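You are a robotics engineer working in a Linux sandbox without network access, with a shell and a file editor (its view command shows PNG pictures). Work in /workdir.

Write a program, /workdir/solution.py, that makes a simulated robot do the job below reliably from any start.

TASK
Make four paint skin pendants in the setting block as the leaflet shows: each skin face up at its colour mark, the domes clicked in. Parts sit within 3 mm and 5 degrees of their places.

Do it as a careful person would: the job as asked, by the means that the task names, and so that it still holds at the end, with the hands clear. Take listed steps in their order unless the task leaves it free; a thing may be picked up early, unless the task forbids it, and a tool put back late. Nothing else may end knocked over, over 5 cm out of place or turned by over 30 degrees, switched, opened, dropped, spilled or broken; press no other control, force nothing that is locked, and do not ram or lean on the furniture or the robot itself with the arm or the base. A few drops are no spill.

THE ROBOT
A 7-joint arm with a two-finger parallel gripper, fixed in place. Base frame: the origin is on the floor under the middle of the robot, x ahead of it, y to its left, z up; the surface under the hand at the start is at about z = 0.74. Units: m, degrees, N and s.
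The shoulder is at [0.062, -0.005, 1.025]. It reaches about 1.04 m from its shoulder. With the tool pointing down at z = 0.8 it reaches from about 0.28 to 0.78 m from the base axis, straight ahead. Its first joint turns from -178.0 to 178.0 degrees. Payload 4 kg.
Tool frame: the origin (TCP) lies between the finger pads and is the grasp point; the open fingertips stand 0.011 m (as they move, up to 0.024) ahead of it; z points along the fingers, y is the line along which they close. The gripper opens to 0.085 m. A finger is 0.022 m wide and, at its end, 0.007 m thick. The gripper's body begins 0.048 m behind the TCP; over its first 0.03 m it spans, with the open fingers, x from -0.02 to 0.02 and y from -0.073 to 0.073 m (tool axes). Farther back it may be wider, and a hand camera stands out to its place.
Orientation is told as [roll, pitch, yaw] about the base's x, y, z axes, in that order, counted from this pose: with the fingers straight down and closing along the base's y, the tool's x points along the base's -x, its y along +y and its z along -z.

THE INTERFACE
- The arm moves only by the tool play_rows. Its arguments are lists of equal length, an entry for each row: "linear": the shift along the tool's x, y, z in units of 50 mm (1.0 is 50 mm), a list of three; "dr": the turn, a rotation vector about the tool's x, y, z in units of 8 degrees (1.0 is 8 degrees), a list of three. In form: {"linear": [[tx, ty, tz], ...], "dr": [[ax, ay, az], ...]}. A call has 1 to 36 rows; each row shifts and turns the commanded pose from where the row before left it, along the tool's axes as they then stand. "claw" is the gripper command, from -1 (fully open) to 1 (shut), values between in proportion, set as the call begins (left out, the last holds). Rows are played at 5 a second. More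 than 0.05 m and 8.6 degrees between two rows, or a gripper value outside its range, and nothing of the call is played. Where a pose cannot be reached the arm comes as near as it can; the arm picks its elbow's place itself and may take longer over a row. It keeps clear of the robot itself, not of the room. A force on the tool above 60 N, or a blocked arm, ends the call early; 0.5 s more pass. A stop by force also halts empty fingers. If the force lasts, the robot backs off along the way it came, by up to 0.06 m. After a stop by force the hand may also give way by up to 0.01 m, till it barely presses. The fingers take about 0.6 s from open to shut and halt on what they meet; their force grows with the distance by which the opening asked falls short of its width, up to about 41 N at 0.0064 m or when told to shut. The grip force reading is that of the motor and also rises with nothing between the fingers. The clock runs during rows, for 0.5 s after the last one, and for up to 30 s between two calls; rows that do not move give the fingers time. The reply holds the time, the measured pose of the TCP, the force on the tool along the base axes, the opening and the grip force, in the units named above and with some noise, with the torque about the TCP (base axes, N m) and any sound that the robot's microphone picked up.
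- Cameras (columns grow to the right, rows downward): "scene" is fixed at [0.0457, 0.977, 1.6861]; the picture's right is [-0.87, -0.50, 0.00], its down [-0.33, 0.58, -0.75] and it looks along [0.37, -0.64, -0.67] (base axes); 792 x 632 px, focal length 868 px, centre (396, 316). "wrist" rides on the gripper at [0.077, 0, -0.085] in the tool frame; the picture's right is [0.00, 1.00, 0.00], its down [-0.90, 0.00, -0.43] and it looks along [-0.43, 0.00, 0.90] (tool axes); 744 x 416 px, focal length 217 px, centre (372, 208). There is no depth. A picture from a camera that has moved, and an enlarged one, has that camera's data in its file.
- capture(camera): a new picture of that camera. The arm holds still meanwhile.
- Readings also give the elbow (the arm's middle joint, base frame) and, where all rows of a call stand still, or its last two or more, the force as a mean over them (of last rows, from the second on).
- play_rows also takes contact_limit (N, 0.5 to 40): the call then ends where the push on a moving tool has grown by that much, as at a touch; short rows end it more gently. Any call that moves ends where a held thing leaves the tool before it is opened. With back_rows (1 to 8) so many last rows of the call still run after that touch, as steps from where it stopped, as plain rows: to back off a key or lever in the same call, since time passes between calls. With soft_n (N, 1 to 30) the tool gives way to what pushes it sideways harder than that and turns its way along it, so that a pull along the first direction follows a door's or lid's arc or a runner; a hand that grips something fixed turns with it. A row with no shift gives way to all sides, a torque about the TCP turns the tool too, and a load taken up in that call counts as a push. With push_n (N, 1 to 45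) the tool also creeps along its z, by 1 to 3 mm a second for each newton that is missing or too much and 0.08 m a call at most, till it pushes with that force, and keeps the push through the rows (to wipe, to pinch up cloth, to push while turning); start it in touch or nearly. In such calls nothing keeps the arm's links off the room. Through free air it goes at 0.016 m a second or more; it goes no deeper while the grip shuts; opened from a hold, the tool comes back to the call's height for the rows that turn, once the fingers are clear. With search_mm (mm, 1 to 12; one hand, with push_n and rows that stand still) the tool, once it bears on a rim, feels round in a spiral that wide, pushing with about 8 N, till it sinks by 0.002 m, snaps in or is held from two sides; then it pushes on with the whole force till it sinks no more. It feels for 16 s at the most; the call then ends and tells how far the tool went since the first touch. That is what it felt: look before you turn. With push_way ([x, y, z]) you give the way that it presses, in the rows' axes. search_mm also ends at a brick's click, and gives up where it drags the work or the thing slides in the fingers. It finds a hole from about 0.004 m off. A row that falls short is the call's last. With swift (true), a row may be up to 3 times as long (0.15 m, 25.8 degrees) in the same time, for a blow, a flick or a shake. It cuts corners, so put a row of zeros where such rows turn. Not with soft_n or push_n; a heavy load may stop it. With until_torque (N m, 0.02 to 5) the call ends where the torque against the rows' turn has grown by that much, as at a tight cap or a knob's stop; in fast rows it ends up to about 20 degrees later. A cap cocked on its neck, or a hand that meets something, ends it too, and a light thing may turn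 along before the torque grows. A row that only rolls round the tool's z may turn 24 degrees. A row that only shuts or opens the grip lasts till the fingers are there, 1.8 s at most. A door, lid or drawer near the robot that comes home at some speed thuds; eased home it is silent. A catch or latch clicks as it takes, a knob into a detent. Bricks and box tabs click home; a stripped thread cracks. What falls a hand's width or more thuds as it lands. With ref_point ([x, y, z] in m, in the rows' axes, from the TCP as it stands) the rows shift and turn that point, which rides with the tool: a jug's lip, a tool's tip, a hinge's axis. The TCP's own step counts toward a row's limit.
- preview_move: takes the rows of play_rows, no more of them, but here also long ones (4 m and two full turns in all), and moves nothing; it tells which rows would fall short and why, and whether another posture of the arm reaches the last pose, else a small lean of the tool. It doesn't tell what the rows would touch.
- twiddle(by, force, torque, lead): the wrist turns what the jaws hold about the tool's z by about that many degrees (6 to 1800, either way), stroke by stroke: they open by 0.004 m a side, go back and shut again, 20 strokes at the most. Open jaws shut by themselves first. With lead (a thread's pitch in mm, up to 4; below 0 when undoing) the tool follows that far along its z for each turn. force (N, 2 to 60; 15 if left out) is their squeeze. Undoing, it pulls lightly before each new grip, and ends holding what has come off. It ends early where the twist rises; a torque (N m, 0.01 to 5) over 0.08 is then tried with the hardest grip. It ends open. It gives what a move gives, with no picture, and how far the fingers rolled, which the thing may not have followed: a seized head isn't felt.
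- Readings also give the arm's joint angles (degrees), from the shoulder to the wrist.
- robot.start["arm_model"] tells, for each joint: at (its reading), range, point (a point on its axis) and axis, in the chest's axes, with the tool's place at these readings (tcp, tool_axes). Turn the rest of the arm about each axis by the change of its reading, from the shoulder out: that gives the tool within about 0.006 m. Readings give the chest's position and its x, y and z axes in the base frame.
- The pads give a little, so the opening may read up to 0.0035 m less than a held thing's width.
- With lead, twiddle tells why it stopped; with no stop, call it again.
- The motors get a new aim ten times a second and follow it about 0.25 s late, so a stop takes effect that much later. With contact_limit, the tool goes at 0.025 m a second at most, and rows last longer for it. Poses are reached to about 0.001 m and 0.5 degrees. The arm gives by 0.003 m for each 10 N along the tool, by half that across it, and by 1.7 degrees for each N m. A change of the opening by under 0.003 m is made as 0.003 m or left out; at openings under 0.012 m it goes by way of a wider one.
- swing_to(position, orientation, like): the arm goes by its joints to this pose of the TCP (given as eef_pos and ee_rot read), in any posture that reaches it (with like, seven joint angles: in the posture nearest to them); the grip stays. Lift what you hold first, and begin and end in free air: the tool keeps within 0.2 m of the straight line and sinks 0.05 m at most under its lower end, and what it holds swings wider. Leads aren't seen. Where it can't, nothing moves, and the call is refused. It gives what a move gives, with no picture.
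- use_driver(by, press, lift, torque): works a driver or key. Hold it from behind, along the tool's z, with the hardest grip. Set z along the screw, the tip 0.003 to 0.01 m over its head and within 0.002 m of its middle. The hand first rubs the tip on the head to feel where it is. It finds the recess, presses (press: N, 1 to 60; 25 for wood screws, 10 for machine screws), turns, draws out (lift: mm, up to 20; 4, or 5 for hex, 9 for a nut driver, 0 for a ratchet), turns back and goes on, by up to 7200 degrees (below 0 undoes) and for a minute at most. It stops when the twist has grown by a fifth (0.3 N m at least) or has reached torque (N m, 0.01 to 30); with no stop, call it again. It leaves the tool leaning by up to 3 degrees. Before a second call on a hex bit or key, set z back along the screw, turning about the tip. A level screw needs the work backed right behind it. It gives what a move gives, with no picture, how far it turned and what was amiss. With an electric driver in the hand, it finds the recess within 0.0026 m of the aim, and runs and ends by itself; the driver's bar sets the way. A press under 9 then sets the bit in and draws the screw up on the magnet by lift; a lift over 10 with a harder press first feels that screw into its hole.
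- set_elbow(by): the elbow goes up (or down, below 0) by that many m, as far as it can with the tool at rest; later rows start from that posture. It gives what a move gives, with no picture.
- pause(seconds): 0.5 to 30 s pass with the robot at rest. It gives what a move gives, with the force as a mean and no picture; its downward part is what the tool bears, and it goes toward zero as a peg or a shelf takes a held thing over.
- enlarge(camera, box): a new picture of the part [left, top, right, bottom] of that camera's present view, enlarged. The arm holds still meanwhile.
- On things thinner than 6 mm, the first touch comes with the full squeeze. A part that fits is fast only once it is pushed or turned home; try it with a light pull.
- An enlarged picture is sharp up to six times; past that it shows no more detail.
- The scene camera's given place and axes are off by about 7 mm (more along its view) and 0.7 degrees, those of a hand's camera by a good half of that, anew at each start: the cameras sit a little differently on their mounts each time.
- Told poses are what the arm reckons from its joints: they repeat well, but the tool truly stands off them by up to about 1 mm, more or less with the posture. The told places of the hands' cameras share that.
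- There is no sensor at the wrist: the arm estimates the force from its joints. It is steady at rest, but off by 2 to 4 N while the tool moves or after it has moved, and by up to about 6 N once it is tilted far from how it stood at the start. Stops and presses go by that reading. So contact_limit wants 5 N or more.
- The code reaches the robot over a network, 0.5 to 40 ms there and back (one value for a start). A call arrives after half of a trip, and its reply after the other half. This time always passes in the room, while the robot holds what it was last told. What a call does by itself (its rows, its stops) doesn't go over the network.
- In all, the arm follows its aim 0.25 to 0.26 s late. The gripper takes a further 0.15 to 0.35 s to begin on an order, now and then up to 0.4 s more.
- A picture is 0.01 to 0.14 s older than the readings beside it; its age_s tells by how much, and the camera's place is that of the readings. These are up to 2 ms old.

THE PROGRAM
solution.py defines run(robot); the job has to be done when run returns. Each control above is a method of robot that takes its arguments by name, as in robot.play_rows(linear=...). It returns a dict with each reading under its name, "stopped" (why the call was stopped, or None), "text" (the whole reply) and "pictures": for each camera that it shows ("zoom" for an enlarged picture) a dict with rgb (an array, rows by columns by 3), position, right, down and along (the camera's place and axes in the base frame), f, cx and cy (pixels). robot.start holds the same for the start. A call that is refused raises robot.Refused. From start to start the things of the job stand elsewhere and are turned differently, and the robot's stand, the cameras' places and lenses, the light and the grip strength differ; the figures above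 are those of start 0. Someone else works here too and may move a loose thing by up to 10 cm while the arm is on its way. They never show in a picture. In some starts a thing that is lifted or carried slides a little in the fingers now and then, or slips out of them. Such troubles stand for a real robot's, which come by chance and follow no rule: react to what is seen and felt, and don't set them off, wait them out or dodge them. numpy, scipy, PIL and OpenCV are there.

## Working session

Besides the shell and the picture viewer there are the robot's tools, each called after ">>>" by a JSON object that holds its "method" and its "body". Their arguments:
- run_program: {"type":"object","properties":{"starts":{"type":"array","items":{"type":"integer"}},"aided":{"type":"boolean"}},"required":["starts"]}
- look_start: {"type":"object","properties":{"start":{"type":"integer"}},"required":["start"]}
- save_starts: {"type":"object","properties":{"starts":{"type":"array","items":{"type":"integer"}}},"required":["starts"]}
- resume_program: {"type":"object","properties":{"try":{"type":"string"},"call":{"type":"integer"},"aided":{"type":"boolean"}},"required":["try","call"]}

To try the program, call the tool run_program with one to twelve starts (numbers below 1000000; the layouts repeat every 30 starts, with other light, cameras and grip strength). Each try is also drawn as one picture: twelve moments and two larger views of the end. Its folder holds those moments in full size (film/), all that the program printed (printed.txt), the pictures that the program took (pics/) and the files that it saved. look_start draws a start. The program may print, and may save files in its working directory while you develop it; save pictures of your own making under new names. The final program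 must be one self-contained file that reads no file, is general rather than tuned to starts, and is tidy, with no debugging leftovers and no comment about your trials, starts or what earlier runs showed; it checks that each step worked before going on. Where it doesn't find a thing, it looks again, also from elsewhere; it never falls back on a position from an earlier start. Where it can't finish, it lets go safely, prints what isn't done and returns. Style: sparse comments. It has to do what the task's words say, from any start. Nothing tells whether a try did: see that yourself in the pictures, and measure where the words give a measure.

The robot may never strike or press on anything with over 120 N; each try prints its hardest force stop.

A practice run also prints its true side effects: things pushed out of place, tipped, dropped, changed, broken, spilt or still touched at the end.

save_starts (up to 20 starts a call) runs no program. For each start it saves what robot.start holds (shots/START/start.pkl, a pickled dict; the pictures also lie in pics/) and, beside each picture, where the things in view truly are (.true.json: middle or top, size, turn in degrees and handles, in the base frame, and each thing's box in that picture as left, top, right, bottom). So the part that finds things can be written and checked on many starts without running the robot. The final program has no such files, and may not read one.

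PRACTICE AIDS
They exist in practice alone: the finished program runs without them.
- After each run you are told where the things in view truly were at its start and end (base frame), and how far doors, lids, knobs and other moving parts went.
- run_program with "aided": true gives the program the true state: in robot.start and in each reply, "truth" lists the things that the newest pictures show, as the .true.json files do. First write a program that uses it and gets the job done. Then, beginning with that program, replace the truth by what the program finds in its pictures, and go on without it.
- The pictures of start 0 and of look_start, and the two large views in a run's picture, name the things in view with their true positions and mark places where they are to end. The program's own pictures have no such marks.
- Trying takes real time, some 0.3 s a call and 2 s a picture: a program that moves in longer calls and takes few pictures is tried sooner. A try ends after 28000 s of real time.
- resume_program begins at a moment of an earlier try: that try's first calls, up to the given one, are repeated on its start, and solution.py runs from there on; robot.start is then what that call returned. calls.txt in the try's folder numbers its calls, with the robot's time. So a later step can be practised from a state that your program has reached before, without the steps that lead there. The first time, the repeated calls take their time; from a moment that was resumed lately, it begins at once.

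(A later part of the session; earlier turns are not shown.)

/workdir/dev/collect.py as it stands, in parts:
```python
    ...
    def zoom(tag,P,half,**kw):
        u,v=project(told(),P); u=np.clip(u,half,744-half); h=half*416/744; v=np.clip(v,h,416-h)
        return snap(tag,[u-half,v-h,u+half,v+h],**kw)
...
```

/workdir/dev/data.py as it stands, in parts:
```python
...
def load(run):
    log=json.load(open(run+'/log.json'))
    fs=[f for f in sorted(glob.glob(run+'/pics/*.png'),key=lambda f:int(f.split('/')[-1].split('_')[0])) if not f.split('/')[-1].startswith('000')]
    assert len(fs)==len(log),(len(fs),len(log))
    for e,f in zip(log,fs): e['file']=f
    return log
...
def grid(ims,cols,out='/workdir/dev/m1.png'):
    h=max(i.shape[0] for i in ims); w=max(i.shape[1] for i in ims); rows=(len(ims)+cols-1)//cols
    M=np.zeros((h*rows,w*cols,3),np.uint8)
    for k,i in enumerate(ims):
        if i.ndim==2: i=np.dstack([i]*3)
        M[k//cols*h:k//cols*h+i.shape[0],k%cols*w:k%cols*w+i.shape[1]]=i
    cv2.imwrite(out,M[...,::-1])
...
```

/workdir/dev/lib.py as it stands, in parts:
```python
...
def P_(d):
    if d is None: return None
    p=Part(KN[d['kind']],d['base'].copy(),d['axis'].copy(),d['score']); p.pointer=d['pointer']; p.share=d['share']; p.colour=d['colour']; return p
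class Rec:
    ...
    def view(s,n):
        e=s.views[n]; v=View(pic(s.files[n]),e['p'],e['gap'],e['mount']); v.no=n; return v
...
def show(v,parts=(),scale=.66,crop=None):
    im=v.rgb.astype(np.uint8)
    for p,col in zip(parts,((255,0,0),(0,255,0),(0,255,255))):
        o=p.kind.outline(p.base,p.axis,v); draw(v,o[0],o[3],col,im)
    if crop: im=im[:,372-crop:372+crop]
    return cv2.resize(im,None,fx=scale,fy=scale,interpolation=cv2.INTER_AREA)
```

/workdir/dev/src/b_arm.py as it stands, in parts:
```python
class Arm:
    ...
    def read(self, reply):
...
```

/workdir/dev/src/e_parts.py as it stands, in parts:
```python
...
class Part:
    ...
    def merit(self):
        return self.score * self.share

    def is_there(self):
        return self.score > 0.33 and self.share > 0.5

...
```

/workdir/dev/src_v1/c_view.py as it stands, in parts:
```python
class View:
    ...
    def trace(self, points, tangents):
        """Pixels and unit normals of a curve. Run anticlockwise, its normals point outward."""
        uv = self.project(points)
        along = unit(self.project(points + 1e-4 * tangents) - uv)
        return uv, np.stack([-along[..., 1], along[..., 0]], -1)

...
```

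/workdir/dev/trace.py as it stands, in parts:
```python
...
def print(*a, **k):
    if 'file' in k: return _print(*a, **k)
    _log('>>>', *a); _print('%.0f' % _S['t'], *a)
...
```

>>> {"method": "run_program", "body": {"starts": [61,62,63,64,65,66], "aided": true}}

```text
start 61: the program ran to its end; ended at 765 s after 702 calls; force stops 0; side effects: none; picture: runs/019_start61/film.png
truly, at the start (base frame, m): setting block middle [0.611, 0.188, 0.753], turned -98.0 degrees; pendant tray middle [0.638, 0.367, 0.751], turned -174.0 degrees; pink paint skin disc middle [0.587, 0.007, 0.76], turned -90.0 degrees; pendant tray middle [0.555, 0.494, 0.754], turned -78.0 degrees; blue paint skin disc middle [0.522, -0.055, 0.76], turned -90.0 degrees; pendant tray middle [0.626, 0.546, 0.752], turned 126.0 degrees; orange paint skin disc middle [0.587, -0.055, 0.76], turned -90.0 degrees; pendant tray middle [0.537, 0.427, 0.754], turned 76.0 degrees; green paint skin disc middle [0.522, 0.007, 0.76], turned -90.0 degrees; clear dome middle [0.487, -0.118, 0.755], turned 18.0 degrees; clear dome middle [0.485, -0.202, 0.755], turned 102.0 degrees; clear dome middle [0.587, -0.118, 0.755], turned -90.0 degrees; clear dome middle [0.622, -0.165, 0.755], turned -179.0 degrees; paint skin board middle [0.557, -0.083, 0.749], turned -90.0 degrees
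truly, at the end (base frame, m): setting block middle [0.611, 0.188, 0.753], turned -98.0 degrees; pendant tray middle [0.637, 0.273, 0.769], turned -99.0 degrees; pendant tray middle [0.62, 0.157, 0.769], turned -98.0 degrees; pendant tray middle [0.612, 0.101, 0.769], turned -98.0 degrees; pendant tray middle [0.629, 0.215, 0.769], turned -99.0 degrees; clear dome middle [0.625, 0.216, 0.776], turned 25.0 degrees; clear dome middle [0.607, 0.101, 0.776], turned 116.0 degrees; clear dome middle [0.633, 0.273, 0.776], turned -109.0 degrees; clear dome middle [0.616, 0.158, 0.776], turned -172.0 degrees; paint skin board middle [0.557, -0.083, 0.749], turned -90.0 degrees; pendant leaflet middle [0.848, 0.176, 0.873], turned -95.0 degrees; pair of blue shorts middle [0.833, -0.233, 0.773], its own corners (two of the hem, then the upper outer ends) [[0.879, -0.244, 0.741], [0.87, -0.114, 0.741], [0.766, -0.115, 0.746], [0.74, -0.263, 0.742]], the middle of its top edge [0.813, -0.158, 0.741], 18% lying open
553 Pendant 1, dome: a dome is no longer where it was.
765 end, 702 calls, real 329 s

start 62: the program ran to its end; ended at 972 s after 858 calls; force stops 0; side effects: none; picture: runs/019_start62/film.png
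truly, at the start (base frame, m): setting block middle [0.637, 0.199, 0.753], turned 109.0 degrees; pendant tray middle [0.605, 0.549, 0.754], turned -167.0 degrees; pink paint skin disc middle [0.62, 0.01, 0.76], turned -89.0 degrees; pendant tray middle [0.595, 0.459, 0.754], turned 30.0 degrees; blue paint skin disc middle [0.556, -0.054, 0.76], turned -89.0 degrees; pendant tray middle [0.67, 0.477, 0.754], turned -149.0 degrees; orange paint skin disc middle [0.621, -0.052, 0.76], turned -89.0 degrees; pendant tray middle [0.596, 0.38, 0.754], turned -63.0 degrees; green paint skin disc middle [0.555, 0.008, 0.76], turned -89.0 degrees; clear dome middle [0.57, -0.104, 0.755], turned -177.0 degrees; clear dome middle [0.559, -0.178, 0.755], turned -89.0 degrees; clear dome middle [0.623, -0.115, 0.755], turned -89.0 degrees; clear dome middle [0.677, -0.186, 0.752], turned 133.0 degrees; paint skin board middle [0.592, -0.081, 0.749], turned -89.0 degrees; pair of blue shorts middle [0.883, -0.233, 0.773], its own corners (two of the hem, then the upper outer ends) [[0.929, -0.244, 0.741], [0.92, -0.114, 0.741], [0.816, -0.115, 0.746], [0.79, -0.263, 0.742]], the middle of its top edge [0.863, -0.158, 0.741], 18% lying open
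truly, at the end (base frame, m): setting block middle [0.637, 0.199, 0.753], turned 109.0 degrees; pendant tray middle [0.599, 0.278, 0.769], turned 108.0 degrees; pendant tray middle [0.636, 0.168, 0.769], turned 109.0 degrees; pendant tray middle [0.617, 0.223, 0.769], turned 109.0 degrees; pendant tray middle [0.652, 0.113, 0.769], turned 107.0 degrees; clear dome middle [0.64, 0.17, 0.776], turned -151.0 degrees; clear dome middle [0.621, 0.224, 0.776], turned -48.0 degrees; clear dome middle [0.657, 0.115, 0.776], turned -63.0 degrees; clear dome middle [0.603, 0.28, 0.776], turned -173.0 degrees; paint skin board middle [0.592, -0.081, 0.749], turned -89.0 degrees; pendant tray board middle [0.623, 0.459, 0.744], turned -85.0 degrees; pendant leaflet middle [0.901, 0.199, 0.873], turned -93.0 degrees
972 end, 858 calls, real 418 s

start 63: the program ran to its end; ended at 836 s after 754 calls; force stops 0; side effects: none; picture: runs/019_start63/film.png
truly, at the start (base frame, m): setting block middle [0.552, 0.174, 0.753], turned 8.0 degrees; pendant tray middle [0.494, 0.422, 0.754], turned -27.0 degrees; pink paint skin disc middle [0.587, 0.007, 0.76], turned -90.0 degrees; pendant tray middle [0.602, 0.552, 0.751], turned -16.0 degrees; blue paint skin disc middle [0.522, -0.055, 0.76], turned -90.0 degrees; pendant tray middle [0.634, 0.365, 0.752], turned -144.0 degrees; orange paint skin disc middle [0.587, -0.055, 0.76], turned -90.0 degrees; pendant tray middle [0.562, 0.471, 0.754], turned -82.0 degrees; green paint skin disc middle [0.522, 0.007, 0.76], turned -90.0 degrees; clear dome middle [0.496, -0.12, 0.755], turned 23.0 degrees; clear dome middle [0.522, -0.199, 0.755], turned 119.0 degrees; clear dome middle [0.566, -0.114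, 0.755], turned -177.0 degrees; clear dome middle [0.615, -0.214, 0.753], turned -177.0 degrees; paint skin board middle [0.557, -0.083, 0.749], turned -90.0 degrees
truly, at the end (base frame, m): setting block middle [0.552, 0.174, 0.753], turned 8.0 degrees; pendant tray middle [0.521, 0.184, 0.769], turned 8.0 degrees; pendant tray middle [0.637, 0.198, 0.769], turned 9.0 degrees; pendant tray middle [0.464, 0.176, 0.769], turned 8.0 degrees; pendant tray middle [0.579, 0.191, 0.769], turned 8.0 degrees; clear dome middle [0.465, 0.172, 0.776], turned 135.0 degrees; clear dome middle [0.58, 0.187, 0.776], turned -121.0 degrees; clear dome middle [0.522, 0.179, 0.776], turned -64.0 degrees; clear dome middle [0.638, 0.194, 0.776], turned -70.0 degrees; paint skin board middle [0.557, -0.083, 0.749], turned -90.0 degrees; pendant leaflet middle [0.843, 0.261, 0.873], turned -87.0 degrees; pendant tray board middle [0.557, 0.447, 0.744], turned -90.0 degrees; pair of blue shorts middle [0.833, -0.233, 0.773], its own corners (two of the hem, then the upper outer ends) [[0.879, -0.244, 0.741], [0.87, -0.114, 0.741], [0.766, -0.115, 0.746], [0.74, -0.263, 0.742]], the middle of its top edge [0.813, -0.158, 0.741], 18% lying open
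352 Pendant 4, tray: a tray slipped from the fingers.
836 end, 754 calls, real 358 s

start 64: the program ran to its end; ended at 856 s after 771 calls; force stops 0; side effects: none; picture: runs/019_start64/film.png
truly, at the start (base frame, m): setting block middle [0.571, 0.148, 0.753], turned -38.0 degrees; pendant tray middle [0.513, 0.374, 0.754], turned -176.0 degrees; pink paint skin disc middle [0.571, -0.04, 0.76], turned -88.0 degrees; pendant tray middle [0.556, 0.477, 0.754], turned 89.0 degrees; blue paint skin disc middle [0.508, -0.105, 0.76], turned -88.0 degrees; pendant tray middle [0.595, 0.336, 0.754], turned -94.0 degrees; orange paint skin disc middle [0.573, -0.102, 0.76], turned -88.0 degrees; pendant tray middle [0.621, 0.481, 0.752], turned 13.0 degrees; green paint skin disc middle [0.506, -0.043, 0.76], turned -88.0 degrees; clear dome middle [0.544, -0.177, 0.755], turned 68.0 degrees; clear dome middle [0.486, -0.265, 0.753], turned 179.0 degrees; clear dome middle [0.603, -0.182, 0.755], turned -7.0 degrees; clear dome middle [0.6, -0.234, 0.755], turned -37.0 degrees; paint skin board middle [0.544, -0.131, 0.749], turned -88.0 degrees; pendant leaflet middle [0.818, 0.105, 0.873], turned -92.0 degrees; pendant tray board middle [0.565, 0.383, 0.744], turned -94.0 degrees
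truly, at the end (base frame, m): setting block middle [0.571, 0.149, 0.753], turned -38.0 degrees; pendant tray middle [0.557, 0.177, 0.769], turned -38.0 degrees; pendant tray middle [0.603, 0.14, 0.769], turned -39.0 degrees; pendant tray middle [0.512, 0.212, 0.769], turned -38.0 degrees; pendant tray middle [0.648, 0.105, 0.769], turned -38.0 degrees; clear dome middle [0.509, 0.209, 0.776], turned 142.0 degrees; clear dome middle [0.645, 0.101, 0.776], turned -72.0 degrees; clear dome middle [0.555, 0.174, 0.776], turned 61.0 degrees; clear dome middle [0.6, 0.136, 0.776], turned 36.0 degrees; paint skin board middle [0.544, -0.131, 0.749], turned -88.0 degrees; pendant leaflet middle [0.904, 0.086, 0.873], turned -90.0 degrees; pendant tray board middle [0.565, 0.383, 0.744], turned -94.0 degrees; pair of blue shorts middle [0.833, -0.283, 0.773], its own corners (two of the hem, then the upper outer ends) [[0.879, -0.294, 0.741], [0.87, -0.164, 0.741], [0.766, -0.165, 0.746], [0.74, -0.313, 0.742]], the middle of its top edge [0.813, -0.208, 0.741], 18% lying open
856 end, 771 calls, real 376 s

start 65: the program ran to its end; ended at 754 s after 673 calls; force stops 0; side effects: none; picture: runs/019_start65/film.png
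truly, at the start (base frame, m): setting block middle [0.508, 0.217, 0.753], turned 14.0 degrees; pendant tray middle [0.504, 0.348, 0.752], turned -18.0 degrees; pink paint skin disc middle [0.579, 0.023, 0.76], turned -84.0 degrees; pendant tray middle [0.592, 0.465, 0.754], turned 45.0 degrees; blue paint skin disc middle [0.52, -0.045, 0.76], turned -84.0 degrees; pendant tray middle [0.5, 0.543, 0.754], turned -56.0 degrees; orange paint skin disc middle [0.585, -0.039, 0.76], turned -84.0 degrees; pendant tray middle [0.609, 0.378, 0.754], turned -123.0 degrees; green paint skin disc middle [0.514, 0.017, 0.76], turned -84.0 degrees; clear dome middle [0.545, -0.121, 0.755], turned 92.0 degrees; clear dome middle [0.499, -0.181, 0.755], turned -88.0 degrees; clear dome middle [0.632, -0.028, 0.753], turned 8.0 degrees; clear dome middle [0.613, -0.173, 0.755], turned -149.0 degrees; pendant tray board middle [0.557, 0.447, 0.744], turned -90.0 degrees; pendant leaflet middle [0.785, 0.253, 0.873], turned -95.0 degrees
truly, at the end (base frame, m): setting block middle [0.508, 0.217, 0.753], turned 14.0 degrees; pendant tray middle [0.422, 0.209, 0.769], turned 14.0 degrees; pendant tray middle [0.534, 0.237, 0.769], turned 14.0 degrees; pendant tray middle [0.591, 0.251, 0.769], turned 15.0 degrees; pendant tray middle [0.478, 0.223, 0.769], turned 14.0 degrees; clear dome middle [0.423, 0.204, 0.776], turned -149.0 degrees; clear dome middle [0.592, 0.246, 0.776], turned 38.0 degrees; clear dome middle [0.479, 0.219, 0.776], turned 34.0 degrees; clear dome middle [0.535, 0.232, 0.776], turned -30.0 degrees; paint skin board middle [0.558, -0.069, 0.749], turned -84.0 degrees; pendant tray board middle [0.557, 0.447, 0.744], turned -90.0 degrees; pendant leaflet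 middle [0.904, 0.174, 0.873], turned -90.0 degrees
754 end, 673 calls, real 326 s

start 66: the program ran to its end; ended at 825 s after 743 calls; force stops 0; side effects: none; picture: runs/019_start66/film.png
truly, at the start (base frame, m): setting block middle [0.563, 0.217, 0.753], turned -36.0 degrees; pendant tray middle [0.472, 0.538, 0.75], turned 134.0 degrees; pink paint skin disc middle [0.587, 0.007, 0.76], turned -90.0 degrees; pendant tray middle [0.487, 0.472, 0.754], turned 85.0 degrees; blue paint skin disc middle [0.522, -0.055, 0.76], turned -90.0 degrees; pendant tray middle [0.62, 0.398, 0.754], turned -38.0 degrees; orange paint skin disc middle [0.587, -0.055, 0.76], turned -90.0 degrees; pendant tray middle [0.557, 0.503, 0.754], turned -67.0 degrees; green paint skin disc middle [0.522, 0.007, 0.76], turned -90.0 degrees; clear dome middle [0.478, -0.115, 0.753], turned -170.0 degrees; clear dome middle [0.501, -0.197, 0.755], turned 148.0 degrees; clear dome middle [0.637, -0.063, 0.752], turned 35.0 degrees; clear dome middle [0.57, -0.207, 0.755], turned -27.0 degrees; paint skin board middle [0.557, -0.083, 0.749], turned -90.0 degrees; pendant leaflet middle [0.833, 0.186, 0.873], turned -92.0 degrees; pair of blue shorts middle [0.833, -0.233, 0.773], its own corners (two of the hem, then the upper outer ends) [[0.879, -0.244, 0.741], [0.87, -0.114, 0.741], [0.766, -0.115, 0.746], [0.74, -0.263, 0.742]], the middle of its top edge [0.813, -0.158, 0.741], 18% lying open
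truly, at the end (base frame, m): setting block middle [0.563, 0.217, 0.753], turned -36.0 degrees; pendant tray middle [0.641, 0.177, 0.769], turned -36.0 degrees; pendant tray middle [0.548, 0.245, 0.769], turned -36.0 degrees; pendant tray middle [0.5, 0.279, 0.769], turned -36.0 degrees; pendant tray middle [0.594, 0.211, 0.769], turned -36.0 degrees; clear dome middle [0.545, 0.241, 0.776], turned -47.0 degrees; clear dome middle [0.592, 0.207, 0.776], turned -136.0 degrees; clear dome middle [0.498, 0.275, 0.776], turned 87.0 degrees; clear dome middle [0.639, 0.173, 0.776], turned -44.0 degrees; paint skin board middle [0.557, -0.083, 0.749], turned -90.0 degrees; pendant leaflet middle [0.833, 0.186, 0.873], turned -92.0 degrees; pendant tray board middle [0.557, 0.447, 0.744], turned -90.0 degrees; pair of blue shorts middle [0.833, -0.233, 0.773], its own corners (two of the hem, then the upper outer ends) [[0.879, -0.244, 0.741], [0.87, -0.114, 0.741], [0.766, -0.115, 0.746], [0.74, -0.263, 0.742]], the middle of its top edge [0.813, -0.158, 0.741], 18% lying open
180 Pendant 1, tray: a tray slipped from the fingers.
541 Pendant 1, dome: a dome slipped from the fingers.
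728 Pendant 4, dome: a dome slipped from the fingers.
825 end, 743 calls, real 358 s
```

View /workdir/runs/019_start66/film.png

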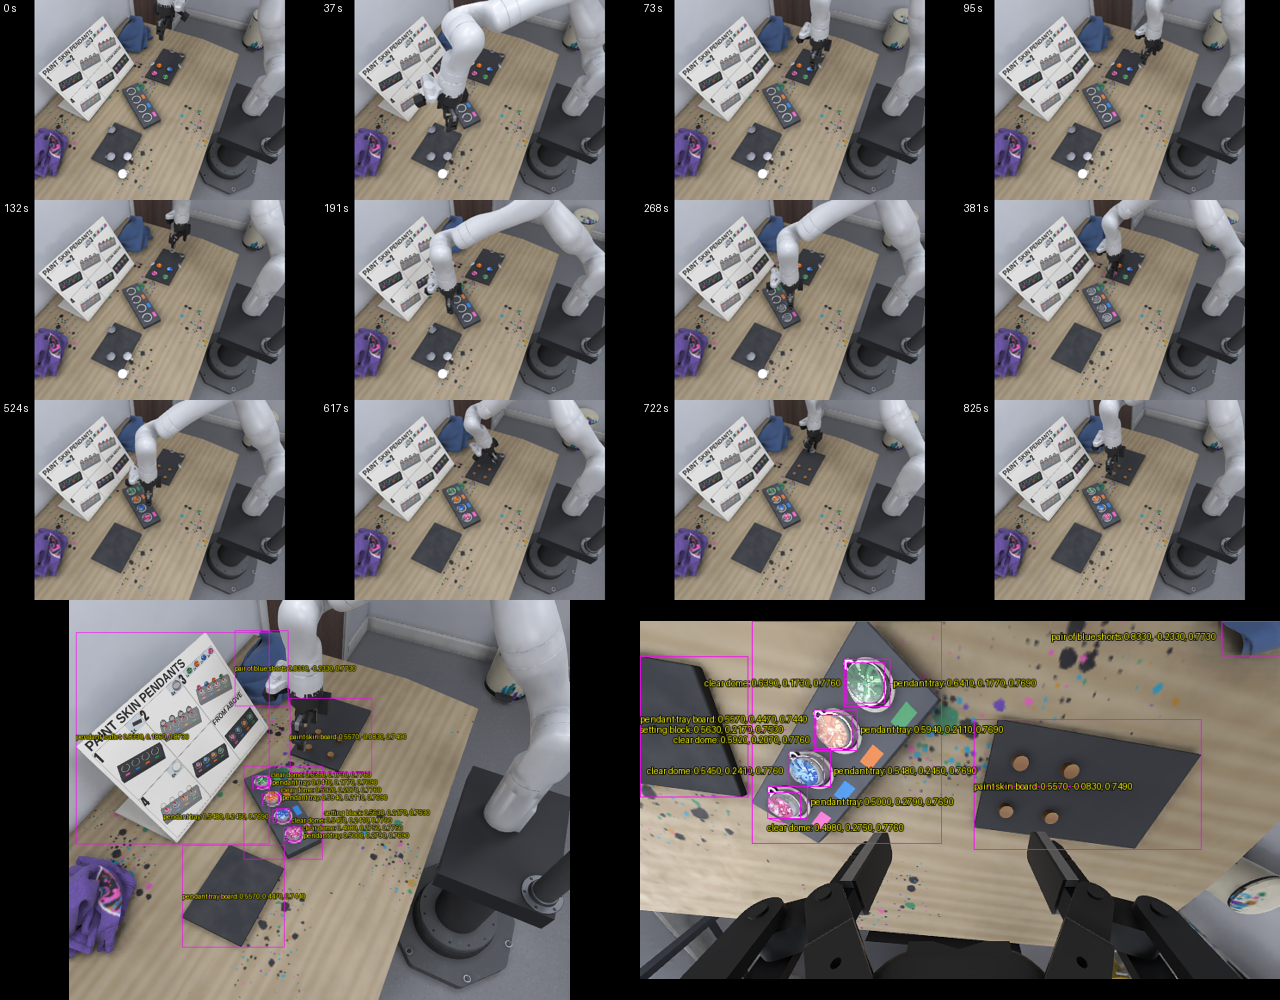

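```bash
cd /workdir; ls runs/003_start1/pics | head -20; ls runs/004_start1/pics | head; ls *.png dev/*.png 2>/dev/null; ls; cat start0/pics/000_scene.json | head -c 600
```

```text
000_scene.json
000_scene.png
000_wrist.json
000_wrist.png
000_scene.json
000_scene.png
000_wrist.json
000_wrist.png
001_zoom.json
001_zoom.png
dev/m1.png
dev/m2.png
dev
pics
runs
shots
solution.py
start0
{"position": [0.0457, 0.977, 1.6861], "right": [-0.8651, -0.5017, 0.0], "down": [-0.3344, 0.5767, -0.7454], "along": [0.3739, -0.6448, -0.6667], "f": 868.2, "cx": 396.0, "cy": 316.0, "age_s": 0.083}
```

```bash
cd /workdir; ls runs/019_start66/film; ls pics | head; python - <<'E'
import cv2,glob,json
print(json.load(open(sorted(glob.glob('/workdir/shots/0/pics/*scene.true.json'))[0])) if 0 else '')
for f in sorted(glob.glob('/workdir/runs/00[4-9]*/pics/*zoom.png'))[:400]:
    im=cv2.imread(f)
    if (im.min(2)>170).mean()>0.4: print(f, im.shape)
E
```

```text
00_0s.png
01_37s.png
02_73s.png
03_95s.png
04_132s.png
05_191s.png
06_268s.png
07_381s.png
08_524s.png
09_617s.png
10_722s.png
11_825s.png

/workdir/runs/005_start1/pics/002_zoom.png (632, 792, 3)
/workdir/runs/005_start1/pics/003_zoom.png (632, 792, 3)
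/workdir/runs/005_start1/pics/005_zoom.png (632, 792, 3)
/workdir/runs/005_start1/pics/006_zoom.png (632, 792, 3)
```

```bash
cd /workdir; python - <<'E'
import cv2,numpy as np
a=[cv2.imread('/workdir/runs/005_start1/pics/00%d_zoom.png'%k) for k in (2,3,5,6)]
cv2.imwrite('dev/m1.png',np.vstack([np.hstack(a[:2]),np.hstack(a[2:])]))
im=cv2.imread('runs/019_start66/film.png'); print(im.shape)
cv2.imwrite('dev/m2.png',cv2.resize(im[630:850,720:950],None,fx=4,fy=4,interpolation=cv2.INTER_CUBIC))
E
```

```text
(1000, 1280, 3)
```

View /workdir/dev/m1.png

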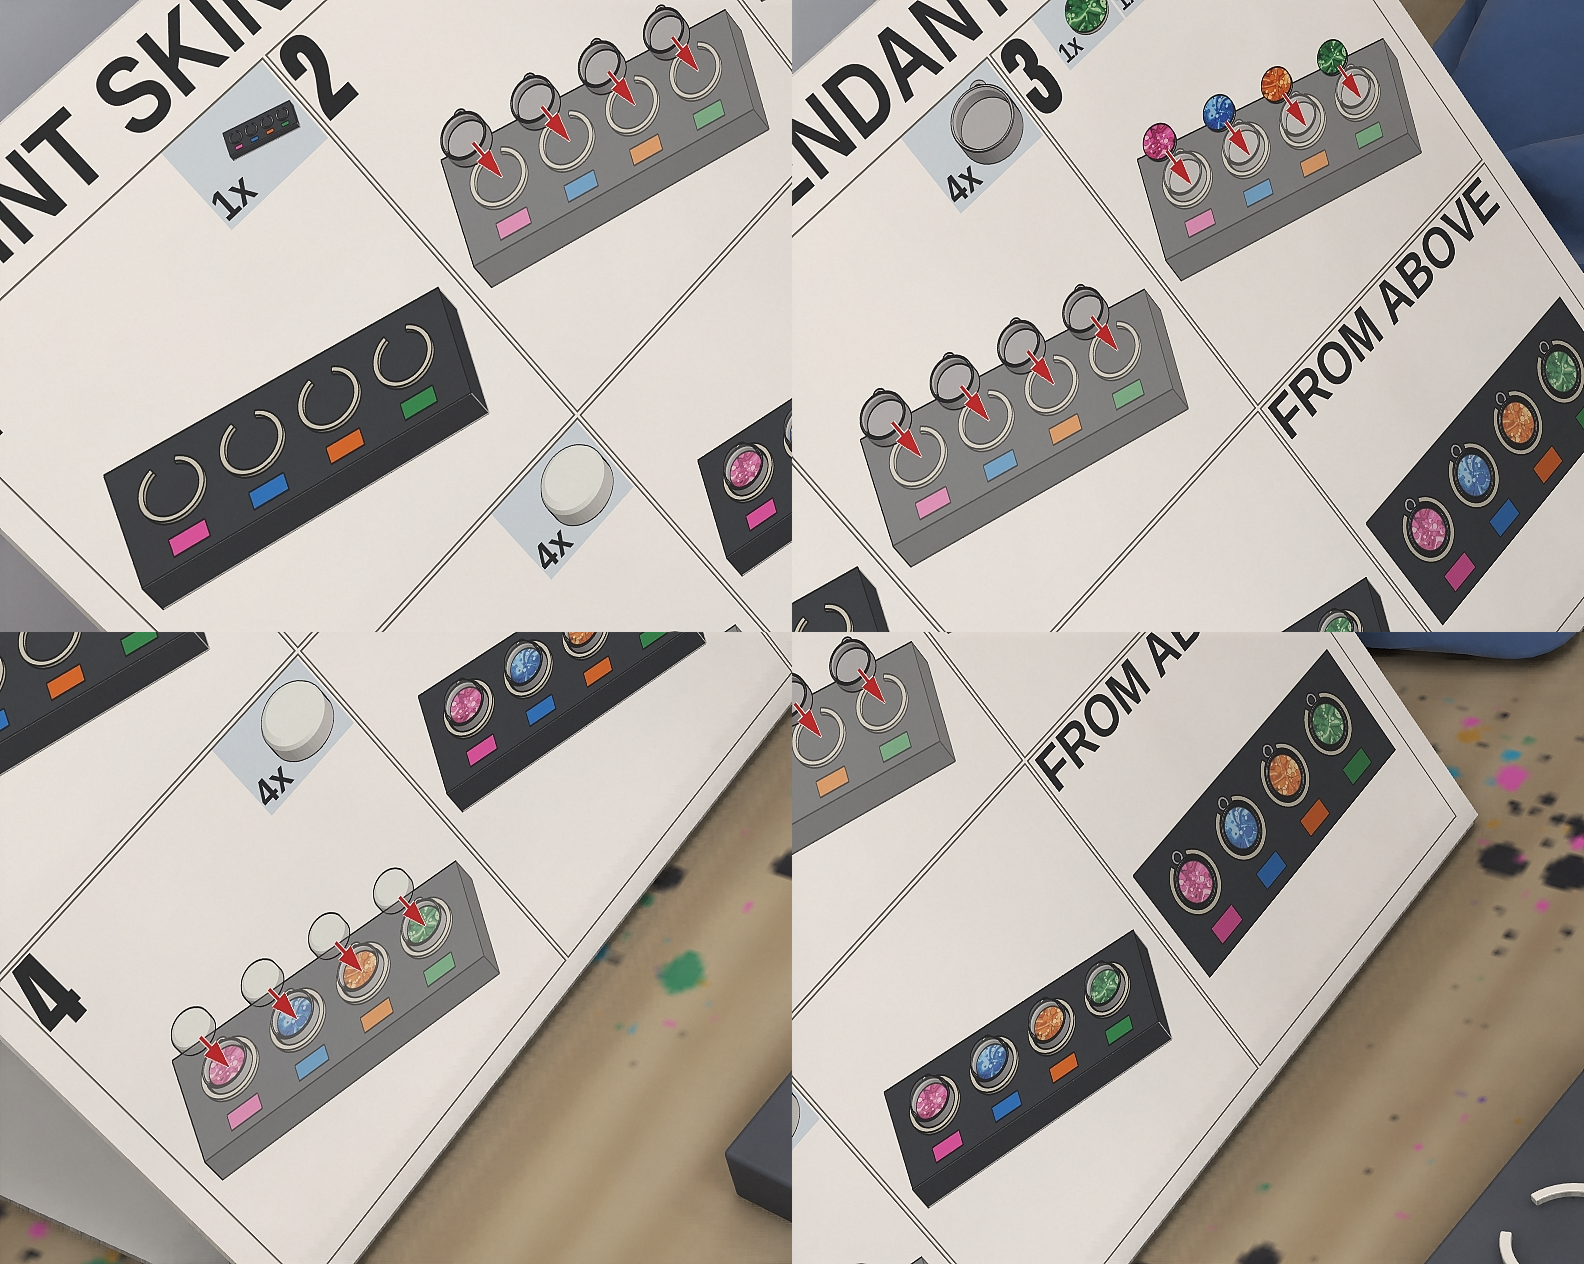

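View /workdir/dev/m2.png

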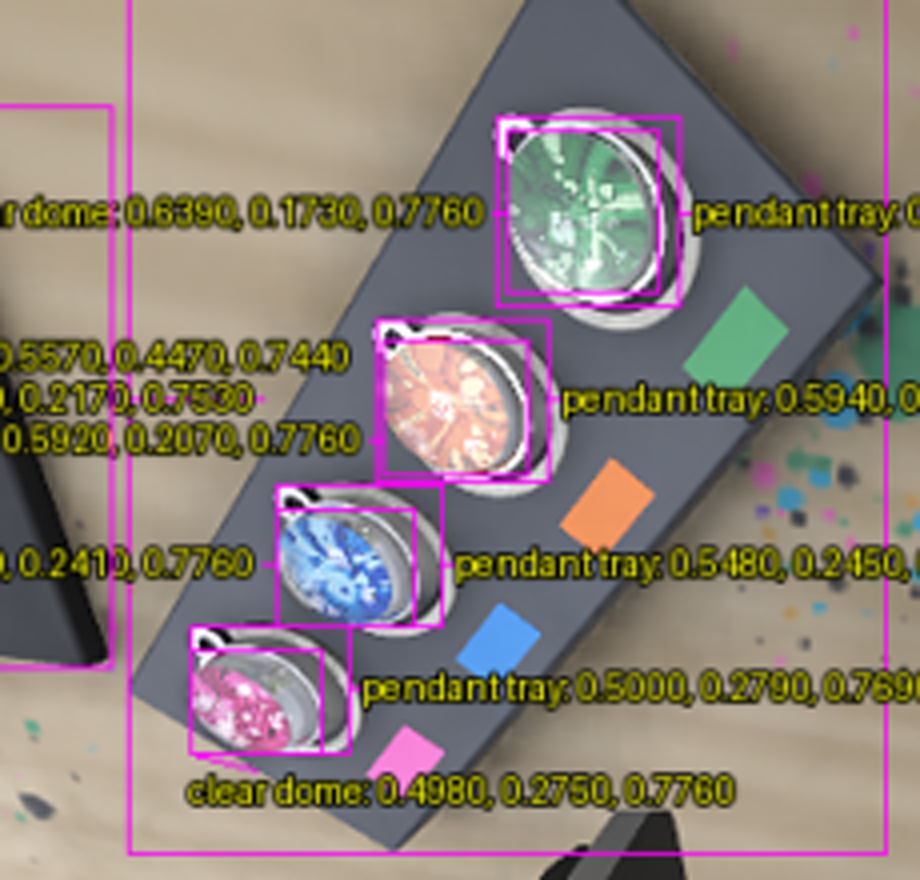

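```bash
cd /workdir/dev; cat > summ.py <<'E'
from lib import *
import sys,re
def summ(run):
    L=open(run+'/trace.txt').read().split('\n'); out=[]
    R=Rec(run); n=lambda k: sum(k in l for l in L)
    ch=[e for e in R.rec if e['who']=='check_held']
    sl=[]
    for a,b in zip(ch[::2],ch[1::2]):
        pa,pb=P_(a['result']),P_(b['result'])
        if pb.merit()>1.2*pa.merit() or not pa.is_there():
            rot=R.view(a['views'][0]).tool_rot
            sl.append('#%d %s %.2f/%.2f d%s t%.0f'%(a['views'][0],pa.kind.name,pa.merit(),pb.merit(),np.round((pb.base-a['part']['base'])@rot*1e3,1),np.degrees(np.arccos(min(1,pb.axis@a['part']['axis'])))))
    ids=[e for e in R.rec if e['who']=='identify']
    lo=lambda who,k: min([(round(float(e['result']['score']),2),round(e['result']['share'],2)) for e in R.rec if e['who']==who and e['result']],key=lambda x:x[k],default=(0,0))[k]
    loops=[float(l.split()[-1]) if 'None' not in l else 999 for l in L if 'review loop' in l]
    touches=[];c=0
    for l in L:
        if 'bring seat' in l: c=0 if c<0 else c
        if '! stopped in row' in l: c+=1
        if 'let_go' in l and c>1: touches.append(l.split()[1]+'x%d'%c)
        if 'let_go' in l or 'take_step' in l: c=0
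    E=np.array(pickle.load(open(run+'/rec.pkl','rb'))['err'])
    print(run.split('/')[-1],'picks',n('plan_grip'),'aside',n('free_place'),'ident %d (%d none)'%(len(ids),sum(e['result'] is None for e in ids)),'min id %.2f %.2f pick %.2f %.2f bring %.2f %.2f rev %.2f %.2f'%tuple(lo(w,k) for w in('identify','pick','bring','review') for k in (0,1)),
          'loop %.1f'%max(map(abs,loops),default=0),'snaps',n('snap'),'err %.1f'%np.abs(E[:,1:4]).max(),'retouch',touches, 'askew',sum('askew' in l and 'None' not in l for l in L), 'noblock',n('see_block False'))
    for s in sl: print('    ',s)
    for l in L:
        if '>>>' in l and 'end,' not in l or 'reach' in l or 'force' in l or 'thud' in l: print('    ',l[:150])
for pat in sys.argv[1:]:
    for run in sorted(glob.glob('/workdir/runs/'+pat+'*')): summ(run)
E
python summ.py 019
```

```text
019_start61 picks 15 aside 2 ident 16 (1 none) min id 0.49 0.85 pick 0.00 0.02 bring 0.74 0.93 rev 0.75 0.84 loop 1.0 snaps 4 err 1.8 retouch ['#388x3'] askew 0 noblock 0
     #168 tray 0.46/0.68 d[ 1.2 -0.5 -2. ] t9
     #171 tray 0.46/0.70 d[ 1.2 -0.5 -2. ] t9
     #479 skin 0.43/0.54 d[-0.   0.   1.1] t6
     #482 skin 0.45/0.63 d[ 0.8  0.  -0.1] t5
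      552.9 #509 >>> Pendant 1, dome: a dome is no longer where it was.
019_start62 picks 18 aside 3 ident 15 (0 none) min id 0.47 0.92 pick 0.52 0.54 bring 0.67 0.78 rev 0.71 0.54 loop 109.3 snaps 4 err 1.8 retouch ['#710x3', '#806x6'] askew 0 noblock 0
     #399 skin 0.52/0.64 d[0.7 0.  0. ] t5
     #402 skin 0.53/0.66 d[ 1.  -0.  -0.3] t4
     #435 skin 0.54/0.67 d[ 0.7  0.  -0. ] t5
     #471 skin 0.42/0.54 d[ 0.2 -0.   1.1] t6
     #474 skin 0.44/0.54 d[ 0.2 -0.   1.2] t6
     #545 dome 0.42/0.58 d[-0.2  0.1  1.2] t3
     #548 dome 0.41/0.50 d[-1.7  0.8  2.6] t2
     #551 dome 0.42/0.58 d[ 0.1  0.2 -0.4] t2
     #554 dome 0.47/0.64 d[ 0.1  0.2 -0.4] t2
     #684 tray 0.32/0.50 d[ 0.7 -0.2 -1.7] t2
     #687 tray 0.38/0.47 d[ 0.7  0.2 -1.2] t1
     #701 tray 0.28/0.41 d[-1.1 -0.2 -0.3] t11
     #704 tray 0.29/0.44 d[-3.9 -1.1  3.3] t15
     #707 tray 0.29/0.43 d[-4.2 -0.1  2.7] t17
     #735 tray 0.32/0.44 d[-4.  -0.   3.8] t8
     #738 tray 0.37/0.46 d[-4.1 -0.1  4.1] t14
     #742 tray 0.35/0.43 d[ 1.   0.6 -1.3] t5
     #745 tray 0.33/0.42 d[ 0.8  0.7 -1.1] t3
     #773 tray 0.38/0.54 d[ 0.4 -0.3 -2.8] t4
     #776 tray 0.38/0.48 d[ 0.6 -0.3 -3.1] t4
019_start63 picks 16 aside 3 ident 16 (0 none) min id 0.48 0.91 pick 0.58 0.59 bring 0.68 0.89 rev 0.71 0.80 loop 1.4 snaps 4 err 1.6 retouch ['#415x2', '#529x3'] askew 0 noblock 0
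     #243 tray 0.50/0.66 d[ 1.2  0.  -1.5] t2
     #401 skin 0.49/0.59 d[ 1.4  0.1 -1.3] t3
     #404 skin 0.44/0.55 d[ 1.4  0.1 -1.3] t4
     #445 skin 0.54/0.71 d[-0.5  0.1  0.9] t3
     #448 skin 0.52/0.68 d[-0.5  0.1  0.9] t3
     #509 skin 0.43/0.59 d[ 1.   0.  -0.5] t4
     #512 skin 0.45/0.56 d[ 0.2  0.  -0.3] t1
     #517 skin 0.38/0.58 d[ 0.4  0.  -2. ] t4
     #520 skin 0.39/0.61 d[ 0.4  0.1 -1.9] t4
     #648 dome 0.40/0.50 d[-5.7 -0.3  4.4] t6
     #651 dome 0.35/0.53 d[-3.5 -0.7  2.5] t8
     #654 dome 0.40/0.50 d[-8.8 -0.4  7.2] t8
     #657 dome 0.36/0.49 d[-8.6 -0.7  7.4] t11
      352.3 #322 >>> Pendant 4, tray: a tray slipped from the fingers.
019_start64 picks 15 aside 2 ident 22 (8 none) min id 0.39 0.84 pick 0.56 0.66 bring 0.65 0.90 rev 0.69 0.76 loop 1.0 snaps 4 err 7.6 retouch ['#321x8', '#607x2'] askew 1 noblock 0
     #375 skin 0.44/0.53 d[ 0.9 -0.  -0.4] t4
     #378 skin 0.39/0.49 d[ 0.9 -0.  -0.5] t5
     #411 skin 0.43/0.56 d[ 0.  -0.1 -0.3] t2
     #419 skin 0.45/0.61 d[ 1.3  0.1 -0.7] t5
     #422 skin 0.42/0.60 d[ 1.3  0.  -0.6] t5
     #450 skin 0.45/0.61 d[ 1.5  0.  -1.4] t4
     #453 skin 0.38/0.56 d[ 1.2  0.  -1. ] t4
     #598 dome 0.38/0.45 d[-0.4  0.7 -0.1] t3
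     #601 dome 0.33/0.47 d[ 0.1  0.9 -0.5] t3
     #733 tray 0.31/0.50 d[ 0.7 -0.3  1.4] t5
     #736 tray 0.33/0.52 d[ 0.8 -0.1  1. ] t5
019_start65 picks 13 aside 1 ident 13 (0 none) min id 0.49 0.90 pick 0.56 0.90 bring 0.76 0.92 rev 0.73 0.84 loop 1.8 snaps 4 err 5.0 retouch ['#340x2', '#379x2'] askew 0 noblock 0
     #326 skin 0.40/0.60 d[ 1.2 -0.1 -1.1] t4
     #329 skin 0.42/0.55 d[ 0.6 -0.1 -0.2] t5
     #365 skin 0.50/0.68 d[ 0.6 -0.  -0.7] t2
     #368 skin 0.52/0.66 d[ 0.6 -0.  -0.7] t2
     #404 skin 0.51/0.64 d[-0.7  0.   0.5] t3
     #412 skin 0.46/0.65 d[ 1.1 -0.2 -0.4] t4
     #415 skin 0.49/0.59 d[ 0.2 -0.2  0.8] t5
     #418 skin 0.46/0.63 d[ 0.2 -0.2  0.8] t5
     #603 dome 0.48/0.59 d[ 0.5 -0.  -0.4] t2
019_start66 picks 16 aside 2 ident 16 (0 none) min id 0.48 0.91 pick 0.57 0.80 bring 0.71 0.86 rev 0.74 0.85 loop 0.7 snaps 4 err 1.8 retouch ['#358x2', '#433x2'] askew 0 noblock 0
     #383 skin 0.50/0.64 d[ 0.3 -0.2  0.4] t5
     #386 skin 0.51/0.67 d[ 0.7 -0.1 -0.2] t4
     #424 skin 0.47/0.58 d[ 0.4 -0.1  0.6] t5
     #427 skin 0.49/0.62 d[ 0.4 -0.   0.4] t5
     #458 skin 0.50/0.63 d[ 0.8 -0.1  0.2] t4
     #461 skin 0.47/0.60 d[ 0.8 -0.1  0.2] t4
     #518 dome 0.42/0.56 d[-6.5  0.5  3.8] t42
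     #526 dome 0.47/0.59 d[ 1.6  0.2 -2.5] t4
     #668 dome 0.64/0.77 d[ 0.3 -0.4 -1. ] t2
     #671 dome 0.61/0.77 d[ 0.3 -0.4 -1. ] t2
      179.6 #169 >>> Pendant 1, tray: a tray slipped from the fingers.
      541.2 #495 >>> Pendant 1, dome: a dome slipped from the fingers.
      727.5 #645 >>> Pendant 4, dome: a dome slipped from the fingers.
```

```bash
cd /workdir/dev; show() { awk -v a=$2 -v b=$3 '{n=substr($2,2)+0; if(n>=a&&n<=b) print}' ../runs/$1/trace.txt | grep -v "  check_held" | cut -c1-170; }; show 019_start62 660 860 | grep -v "take_step\|see_block"; echo; show 019_start64 300 345;  show 019_start64 715 760
```

```text
 758.6 #674   review tray [656.  113.1 764.2] tilt 4.1 sc 0.72 sh 0.54  d [-0.2 -1.1  0.6] dt 4.1
 758.6 #674 review loop 1.3
 758.6 #674 plan_grip tray lean 4 slant 0 spin 11 h 4.2
 763.4 #678   pick tray [656.5 113.3 764.1] tilt 4.0 sc 0.65 sh 0.73 ptr -160.2 d [ 0.4  0.3 -0.1] dt 0.1
 772.1 #687 check_held base [ 0.2  0.2 26.6] axis [ 0.4 -0.2] gap 35.5 ptr -62.9
 777.2 #691 check_held base [ 0.1  0.1 26.6] axis [ 0.6 -0.1] gap 35.5 ptr -29.3
 777.2 #691 bring seat [657.2 114.1 763.6]
 783.5 #693    ! stopped in row 19:  [657.5 113.7 793.4] [1.8, -0.9, 1.5] 0.0355
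 787.1 #696    ! stopped in row 7:   [658.4 114.4 793.3] [0.9, -0.3, 1.3] 0.0355
 795.0 #707 check_held base [-4.1  0.  29.3] axis [17.   4.5] gap 35.5 ptr 135.9
 795.0 #707 bring seat [657.3 114.3 763.6]
 805.5 #709    ! stopped in row 18:  [653.9 118.7 793.6] [1.4, -2.4, 0.2] 0.0351
 806.5 #710 let_go at [657.5 114.4 764.5] spin -36 lean 17.9
 819.9 #725   review tray [657.3 114.3 764.9] tilt 4.1 sc 0.71 sh 0.80  d [1.1 0.1 1.4] dt 4.1
 819.9 #725 review loop -47.4
 819.9 #725 plan_grip tray lean 4 slant 0 spin -26 h 4.2
 824.8 #729   pick tray [655.3 114.8 764.9] tilt 4.1 sc 0.67 sh 0.54 ptr 151.1 d [-2.   0.5 -0. ] dt 0.1
 833.2 #738 check_held base [-4.2 -0.1 31.4] axis [12.6 -5.6] gap 34.3 ptr -63.7
 842.2 #745 check_held base [-3.5  0.7 30.3] axis [11.  -2.7] gap 34.3 ptr -58.7
 842.2 #745 bring seat [656.9 114.1 763.8]
 848.9 #747    ! stopped in row 23:  [659.7 112.5 792.4] [1.9, -2.0, 2.2] 0.0343
 849.9 #748 let_go at [657.4 113.5 762. ] spin 129 lean 11.4
 865.9 #763   review tray [655.1 113.8 764.8] tilt 5.6 sc 0.73 sh 0.82  d [-1.2 -0.3  1.2] dt 5.6
 865.9 #763 review loop 109.3
 865.9 #763 plan_grip tray lean 6 slant 0 spin -27 h 4.6
 870.8 #767   pick tray [655.2 114.1 764.8] tilt 5.1 sc 0.72 sh 0.82 ptr -52.2 d [0.1 0.3 0. ] dt 0.7
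 880.1 #776 check_held base [ 1.  -0.3 24.5] axis [3.4 2.5] gap 35.1 ptr 37.4
 886.0 #780 check_held base [ 1.  -0.2 24.5] axis [3.5 2.5] gap 35.1 ptr 37.6
 886.0 #780 bring seat [656.9 114.3 764.1]
 891.9 #782    ! stopped in row 18:  [658.6 117.  791.6] [3.0, -0.6, 1.3] 0.0351
 896.1 #785    ! stopped in row 10:  [659.2 116.6 791.6] [2.5, -0.6, 1.6] 0.0351
 899.4 #790 check_held base [ 1.1 -0.3 24.4] axis [3.8 2.6] gap 35.1 ptr 37.4
 899.4 #790 bring seat [656.8 114.5 764.5]
 905.4 #792    ! stopped in row 19:  [659.2 117.3 791.5] [1.1, -1.1, 0.8] 0.0351
 909.6 #795    ! stopped in row 10:  [658.4 116.7 791.6] [2.9, -1.8, -1.0] 0.0351
 912.9 #800 check_held base [ 1.1 -0.3 24.3] axis [4.  2.6] gap 35.1 ptr 37.5
 912.9 #800 bring seat [656.7 114.6 764.6]
 918.5 #802    ! stopped in row 17:  [659.5 117.2 791.7] [1.4, -1.2, 1.6] 0.0351
 922.5 #805    ! stopped in row 8:   [658.4 116.7 791.7] [1.0, -0.3, 1.6] 0.0351
 923.5 #806 let_go at [656.4 114.8 767.5] spin -136 lean 4.5
 939.8 #821   review tray [655.4 114.2 763.6] tilt 0.4 sc 0.72 sh 0.83  d [-0.8  0.1  0. ] dt 0.4
 939.8 #821 review loop -1.3
 950.8 #833   review tray [638.8 169.4 763.6] tilt 0.1 sc 0.73 sh 0.84  d [0.9 0.5 0.2] dt 0.1
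 950.8 #833 review loop 0.2
 961.0 #845   review tray [620.6 224.  763.6] tilt 0.5 sc 0.76 sh 0.83  d [1.2 0.2 0.4] dt 0.5
 961.0 #845 review loop 0.4
 970.7 #857   review tray [602.1 278.9 763.5] tilt 1.1 sc 0.77 sh 0.81  d [0.9 0.1 0.1] dt 1.1
 970.7 #857 review loop -0.6
 972.4 #858 >>> end, 858 calls, real 418 s

 329.1 #300 identify [950.  171.8] -> None
 338.3 #309 identify [619.2 477.5] -> tray [620.7 476.2 748.4] tilt 19.4 sc 0.67 sh 0.84 ptr 105.2
 338.3 #309 plan_grip tray lean 6 slant 24 spin 43 h 4.2
 345.1 #313   pick tray [621.1 476.2 748.4] tilt 19.4 sc 0.81 sh 0.98 ptr 105.2 d [ 0.5 -0.1 -0.1] dt 0.0
 351.5 #319 check_held base [-1.6 -0.  27.4] axis [23.2 -0.4] gap 35.1 ptr -23.8
 351.5 #319 free_place [560.  416.5 748.7]
 357.7 #321    ! stopped in row 14:  [553.9 409.6 775. ] [-1.5, -3.0, 2.6] 0.0351
 357.7 #321 let_go at [559.6 417.3 749.3] spin 12 lean 23.7
 369.0 #333 identify [560.  416.5] -> tray [558.9 416.8 748.5] tilt 0.7 sc 0.77 sh 0.95 ptr 73.6
 369.0 #333 plan_grip tray lean 0 slant 0 spin 27 h 4.2
 374.8 #337   pick tray [559.2 417.3 748.6] tilt 0.1 sc 0.69 sh 0.95 ptr 73.6 d [ 0.2  0.5 -0.1] dt 0.1
 381.8 #343 check_held base [-0.3 -0.  28. ] axis [-0.1 -0. ] gap 35.1 ptr -5.8
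 807.1 #723   review tray [600.3 137.3 764.8] tilt 4.0 sc 0.72 sh 0.76  d [1.5 0.3 1. ] dt 4.0
 807.1 #723 review loop 0.0
 807.1 #723 plan_grip tray lean 4 slant 0 spin 38 h 4.2
 813.5 #727   pick tray [597.7 137.4 764.8] tilt 4.1 sc 0.60 sh 0.66 ptr 51.8 d [-2.6  0.1 -0. ] dt 0.3
 821.9 #736 check_held base [ 0.9 -0.1 28.2] axis [4.5 0.3] gap 35.5 ptr 0.8
 824.4 #739 see_block True nest 2 [598.9 136.9 763.6] yaw -38.3
 824.4 #740 check_held base [ 1.  -0.1 28. ] axis [4.3 0.4] gap 35.5 ptr 0.9
 824.4 #740 bring seat [598.9 136.9 763.6]
 830.7 #742    ! stopped in row 21:  [597.1 134.4 791.7] [-1.2, -0.5, 0.6] 0.0355
 831.7 #743 let_go at [599.4 136.9 763.8] spin 38 lean 4.6
 838.5 #749 see_block True nest 2 [598.7 137.1 764. ] yaw -38.2
 845.0 #758   review tray [599.4 136.8 763.6] tilt 1.2 sc 0.69 sh 0.82  d [ 0.7 -0.2 -0.4] dt 1.2
 845.0 #758 review loop 0.0
 845.0 #758 take_step =========== 2 [5, 5, 5, 4]
```

```bash
cd /workdir/dev; cat > t22.py <<'E'
from lib import *
ims=[]
for run,n in (('019_start62',674),('019_start64',723)):
    R=Rec(run)
    e=[e for e in R.rec if e['who']=='review' and e['views'][-1]==n][0]
    for k in e['views']: ims.append(show(R.view(k),[P_(e['result'])],.9,220))
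for run,n in (('019_start65',326),('019_start64',419),('019_start66',424)):
    R=Rec(run); es=[e for e in R.rec if e['who']=='check_held' and e['views'][0]==n]
    ims.append(show(R.view(n),[P_(e['result']) for e in es],.9,220))
grid(ims,3)
E
python t22.py
```

```text
(no output)
```

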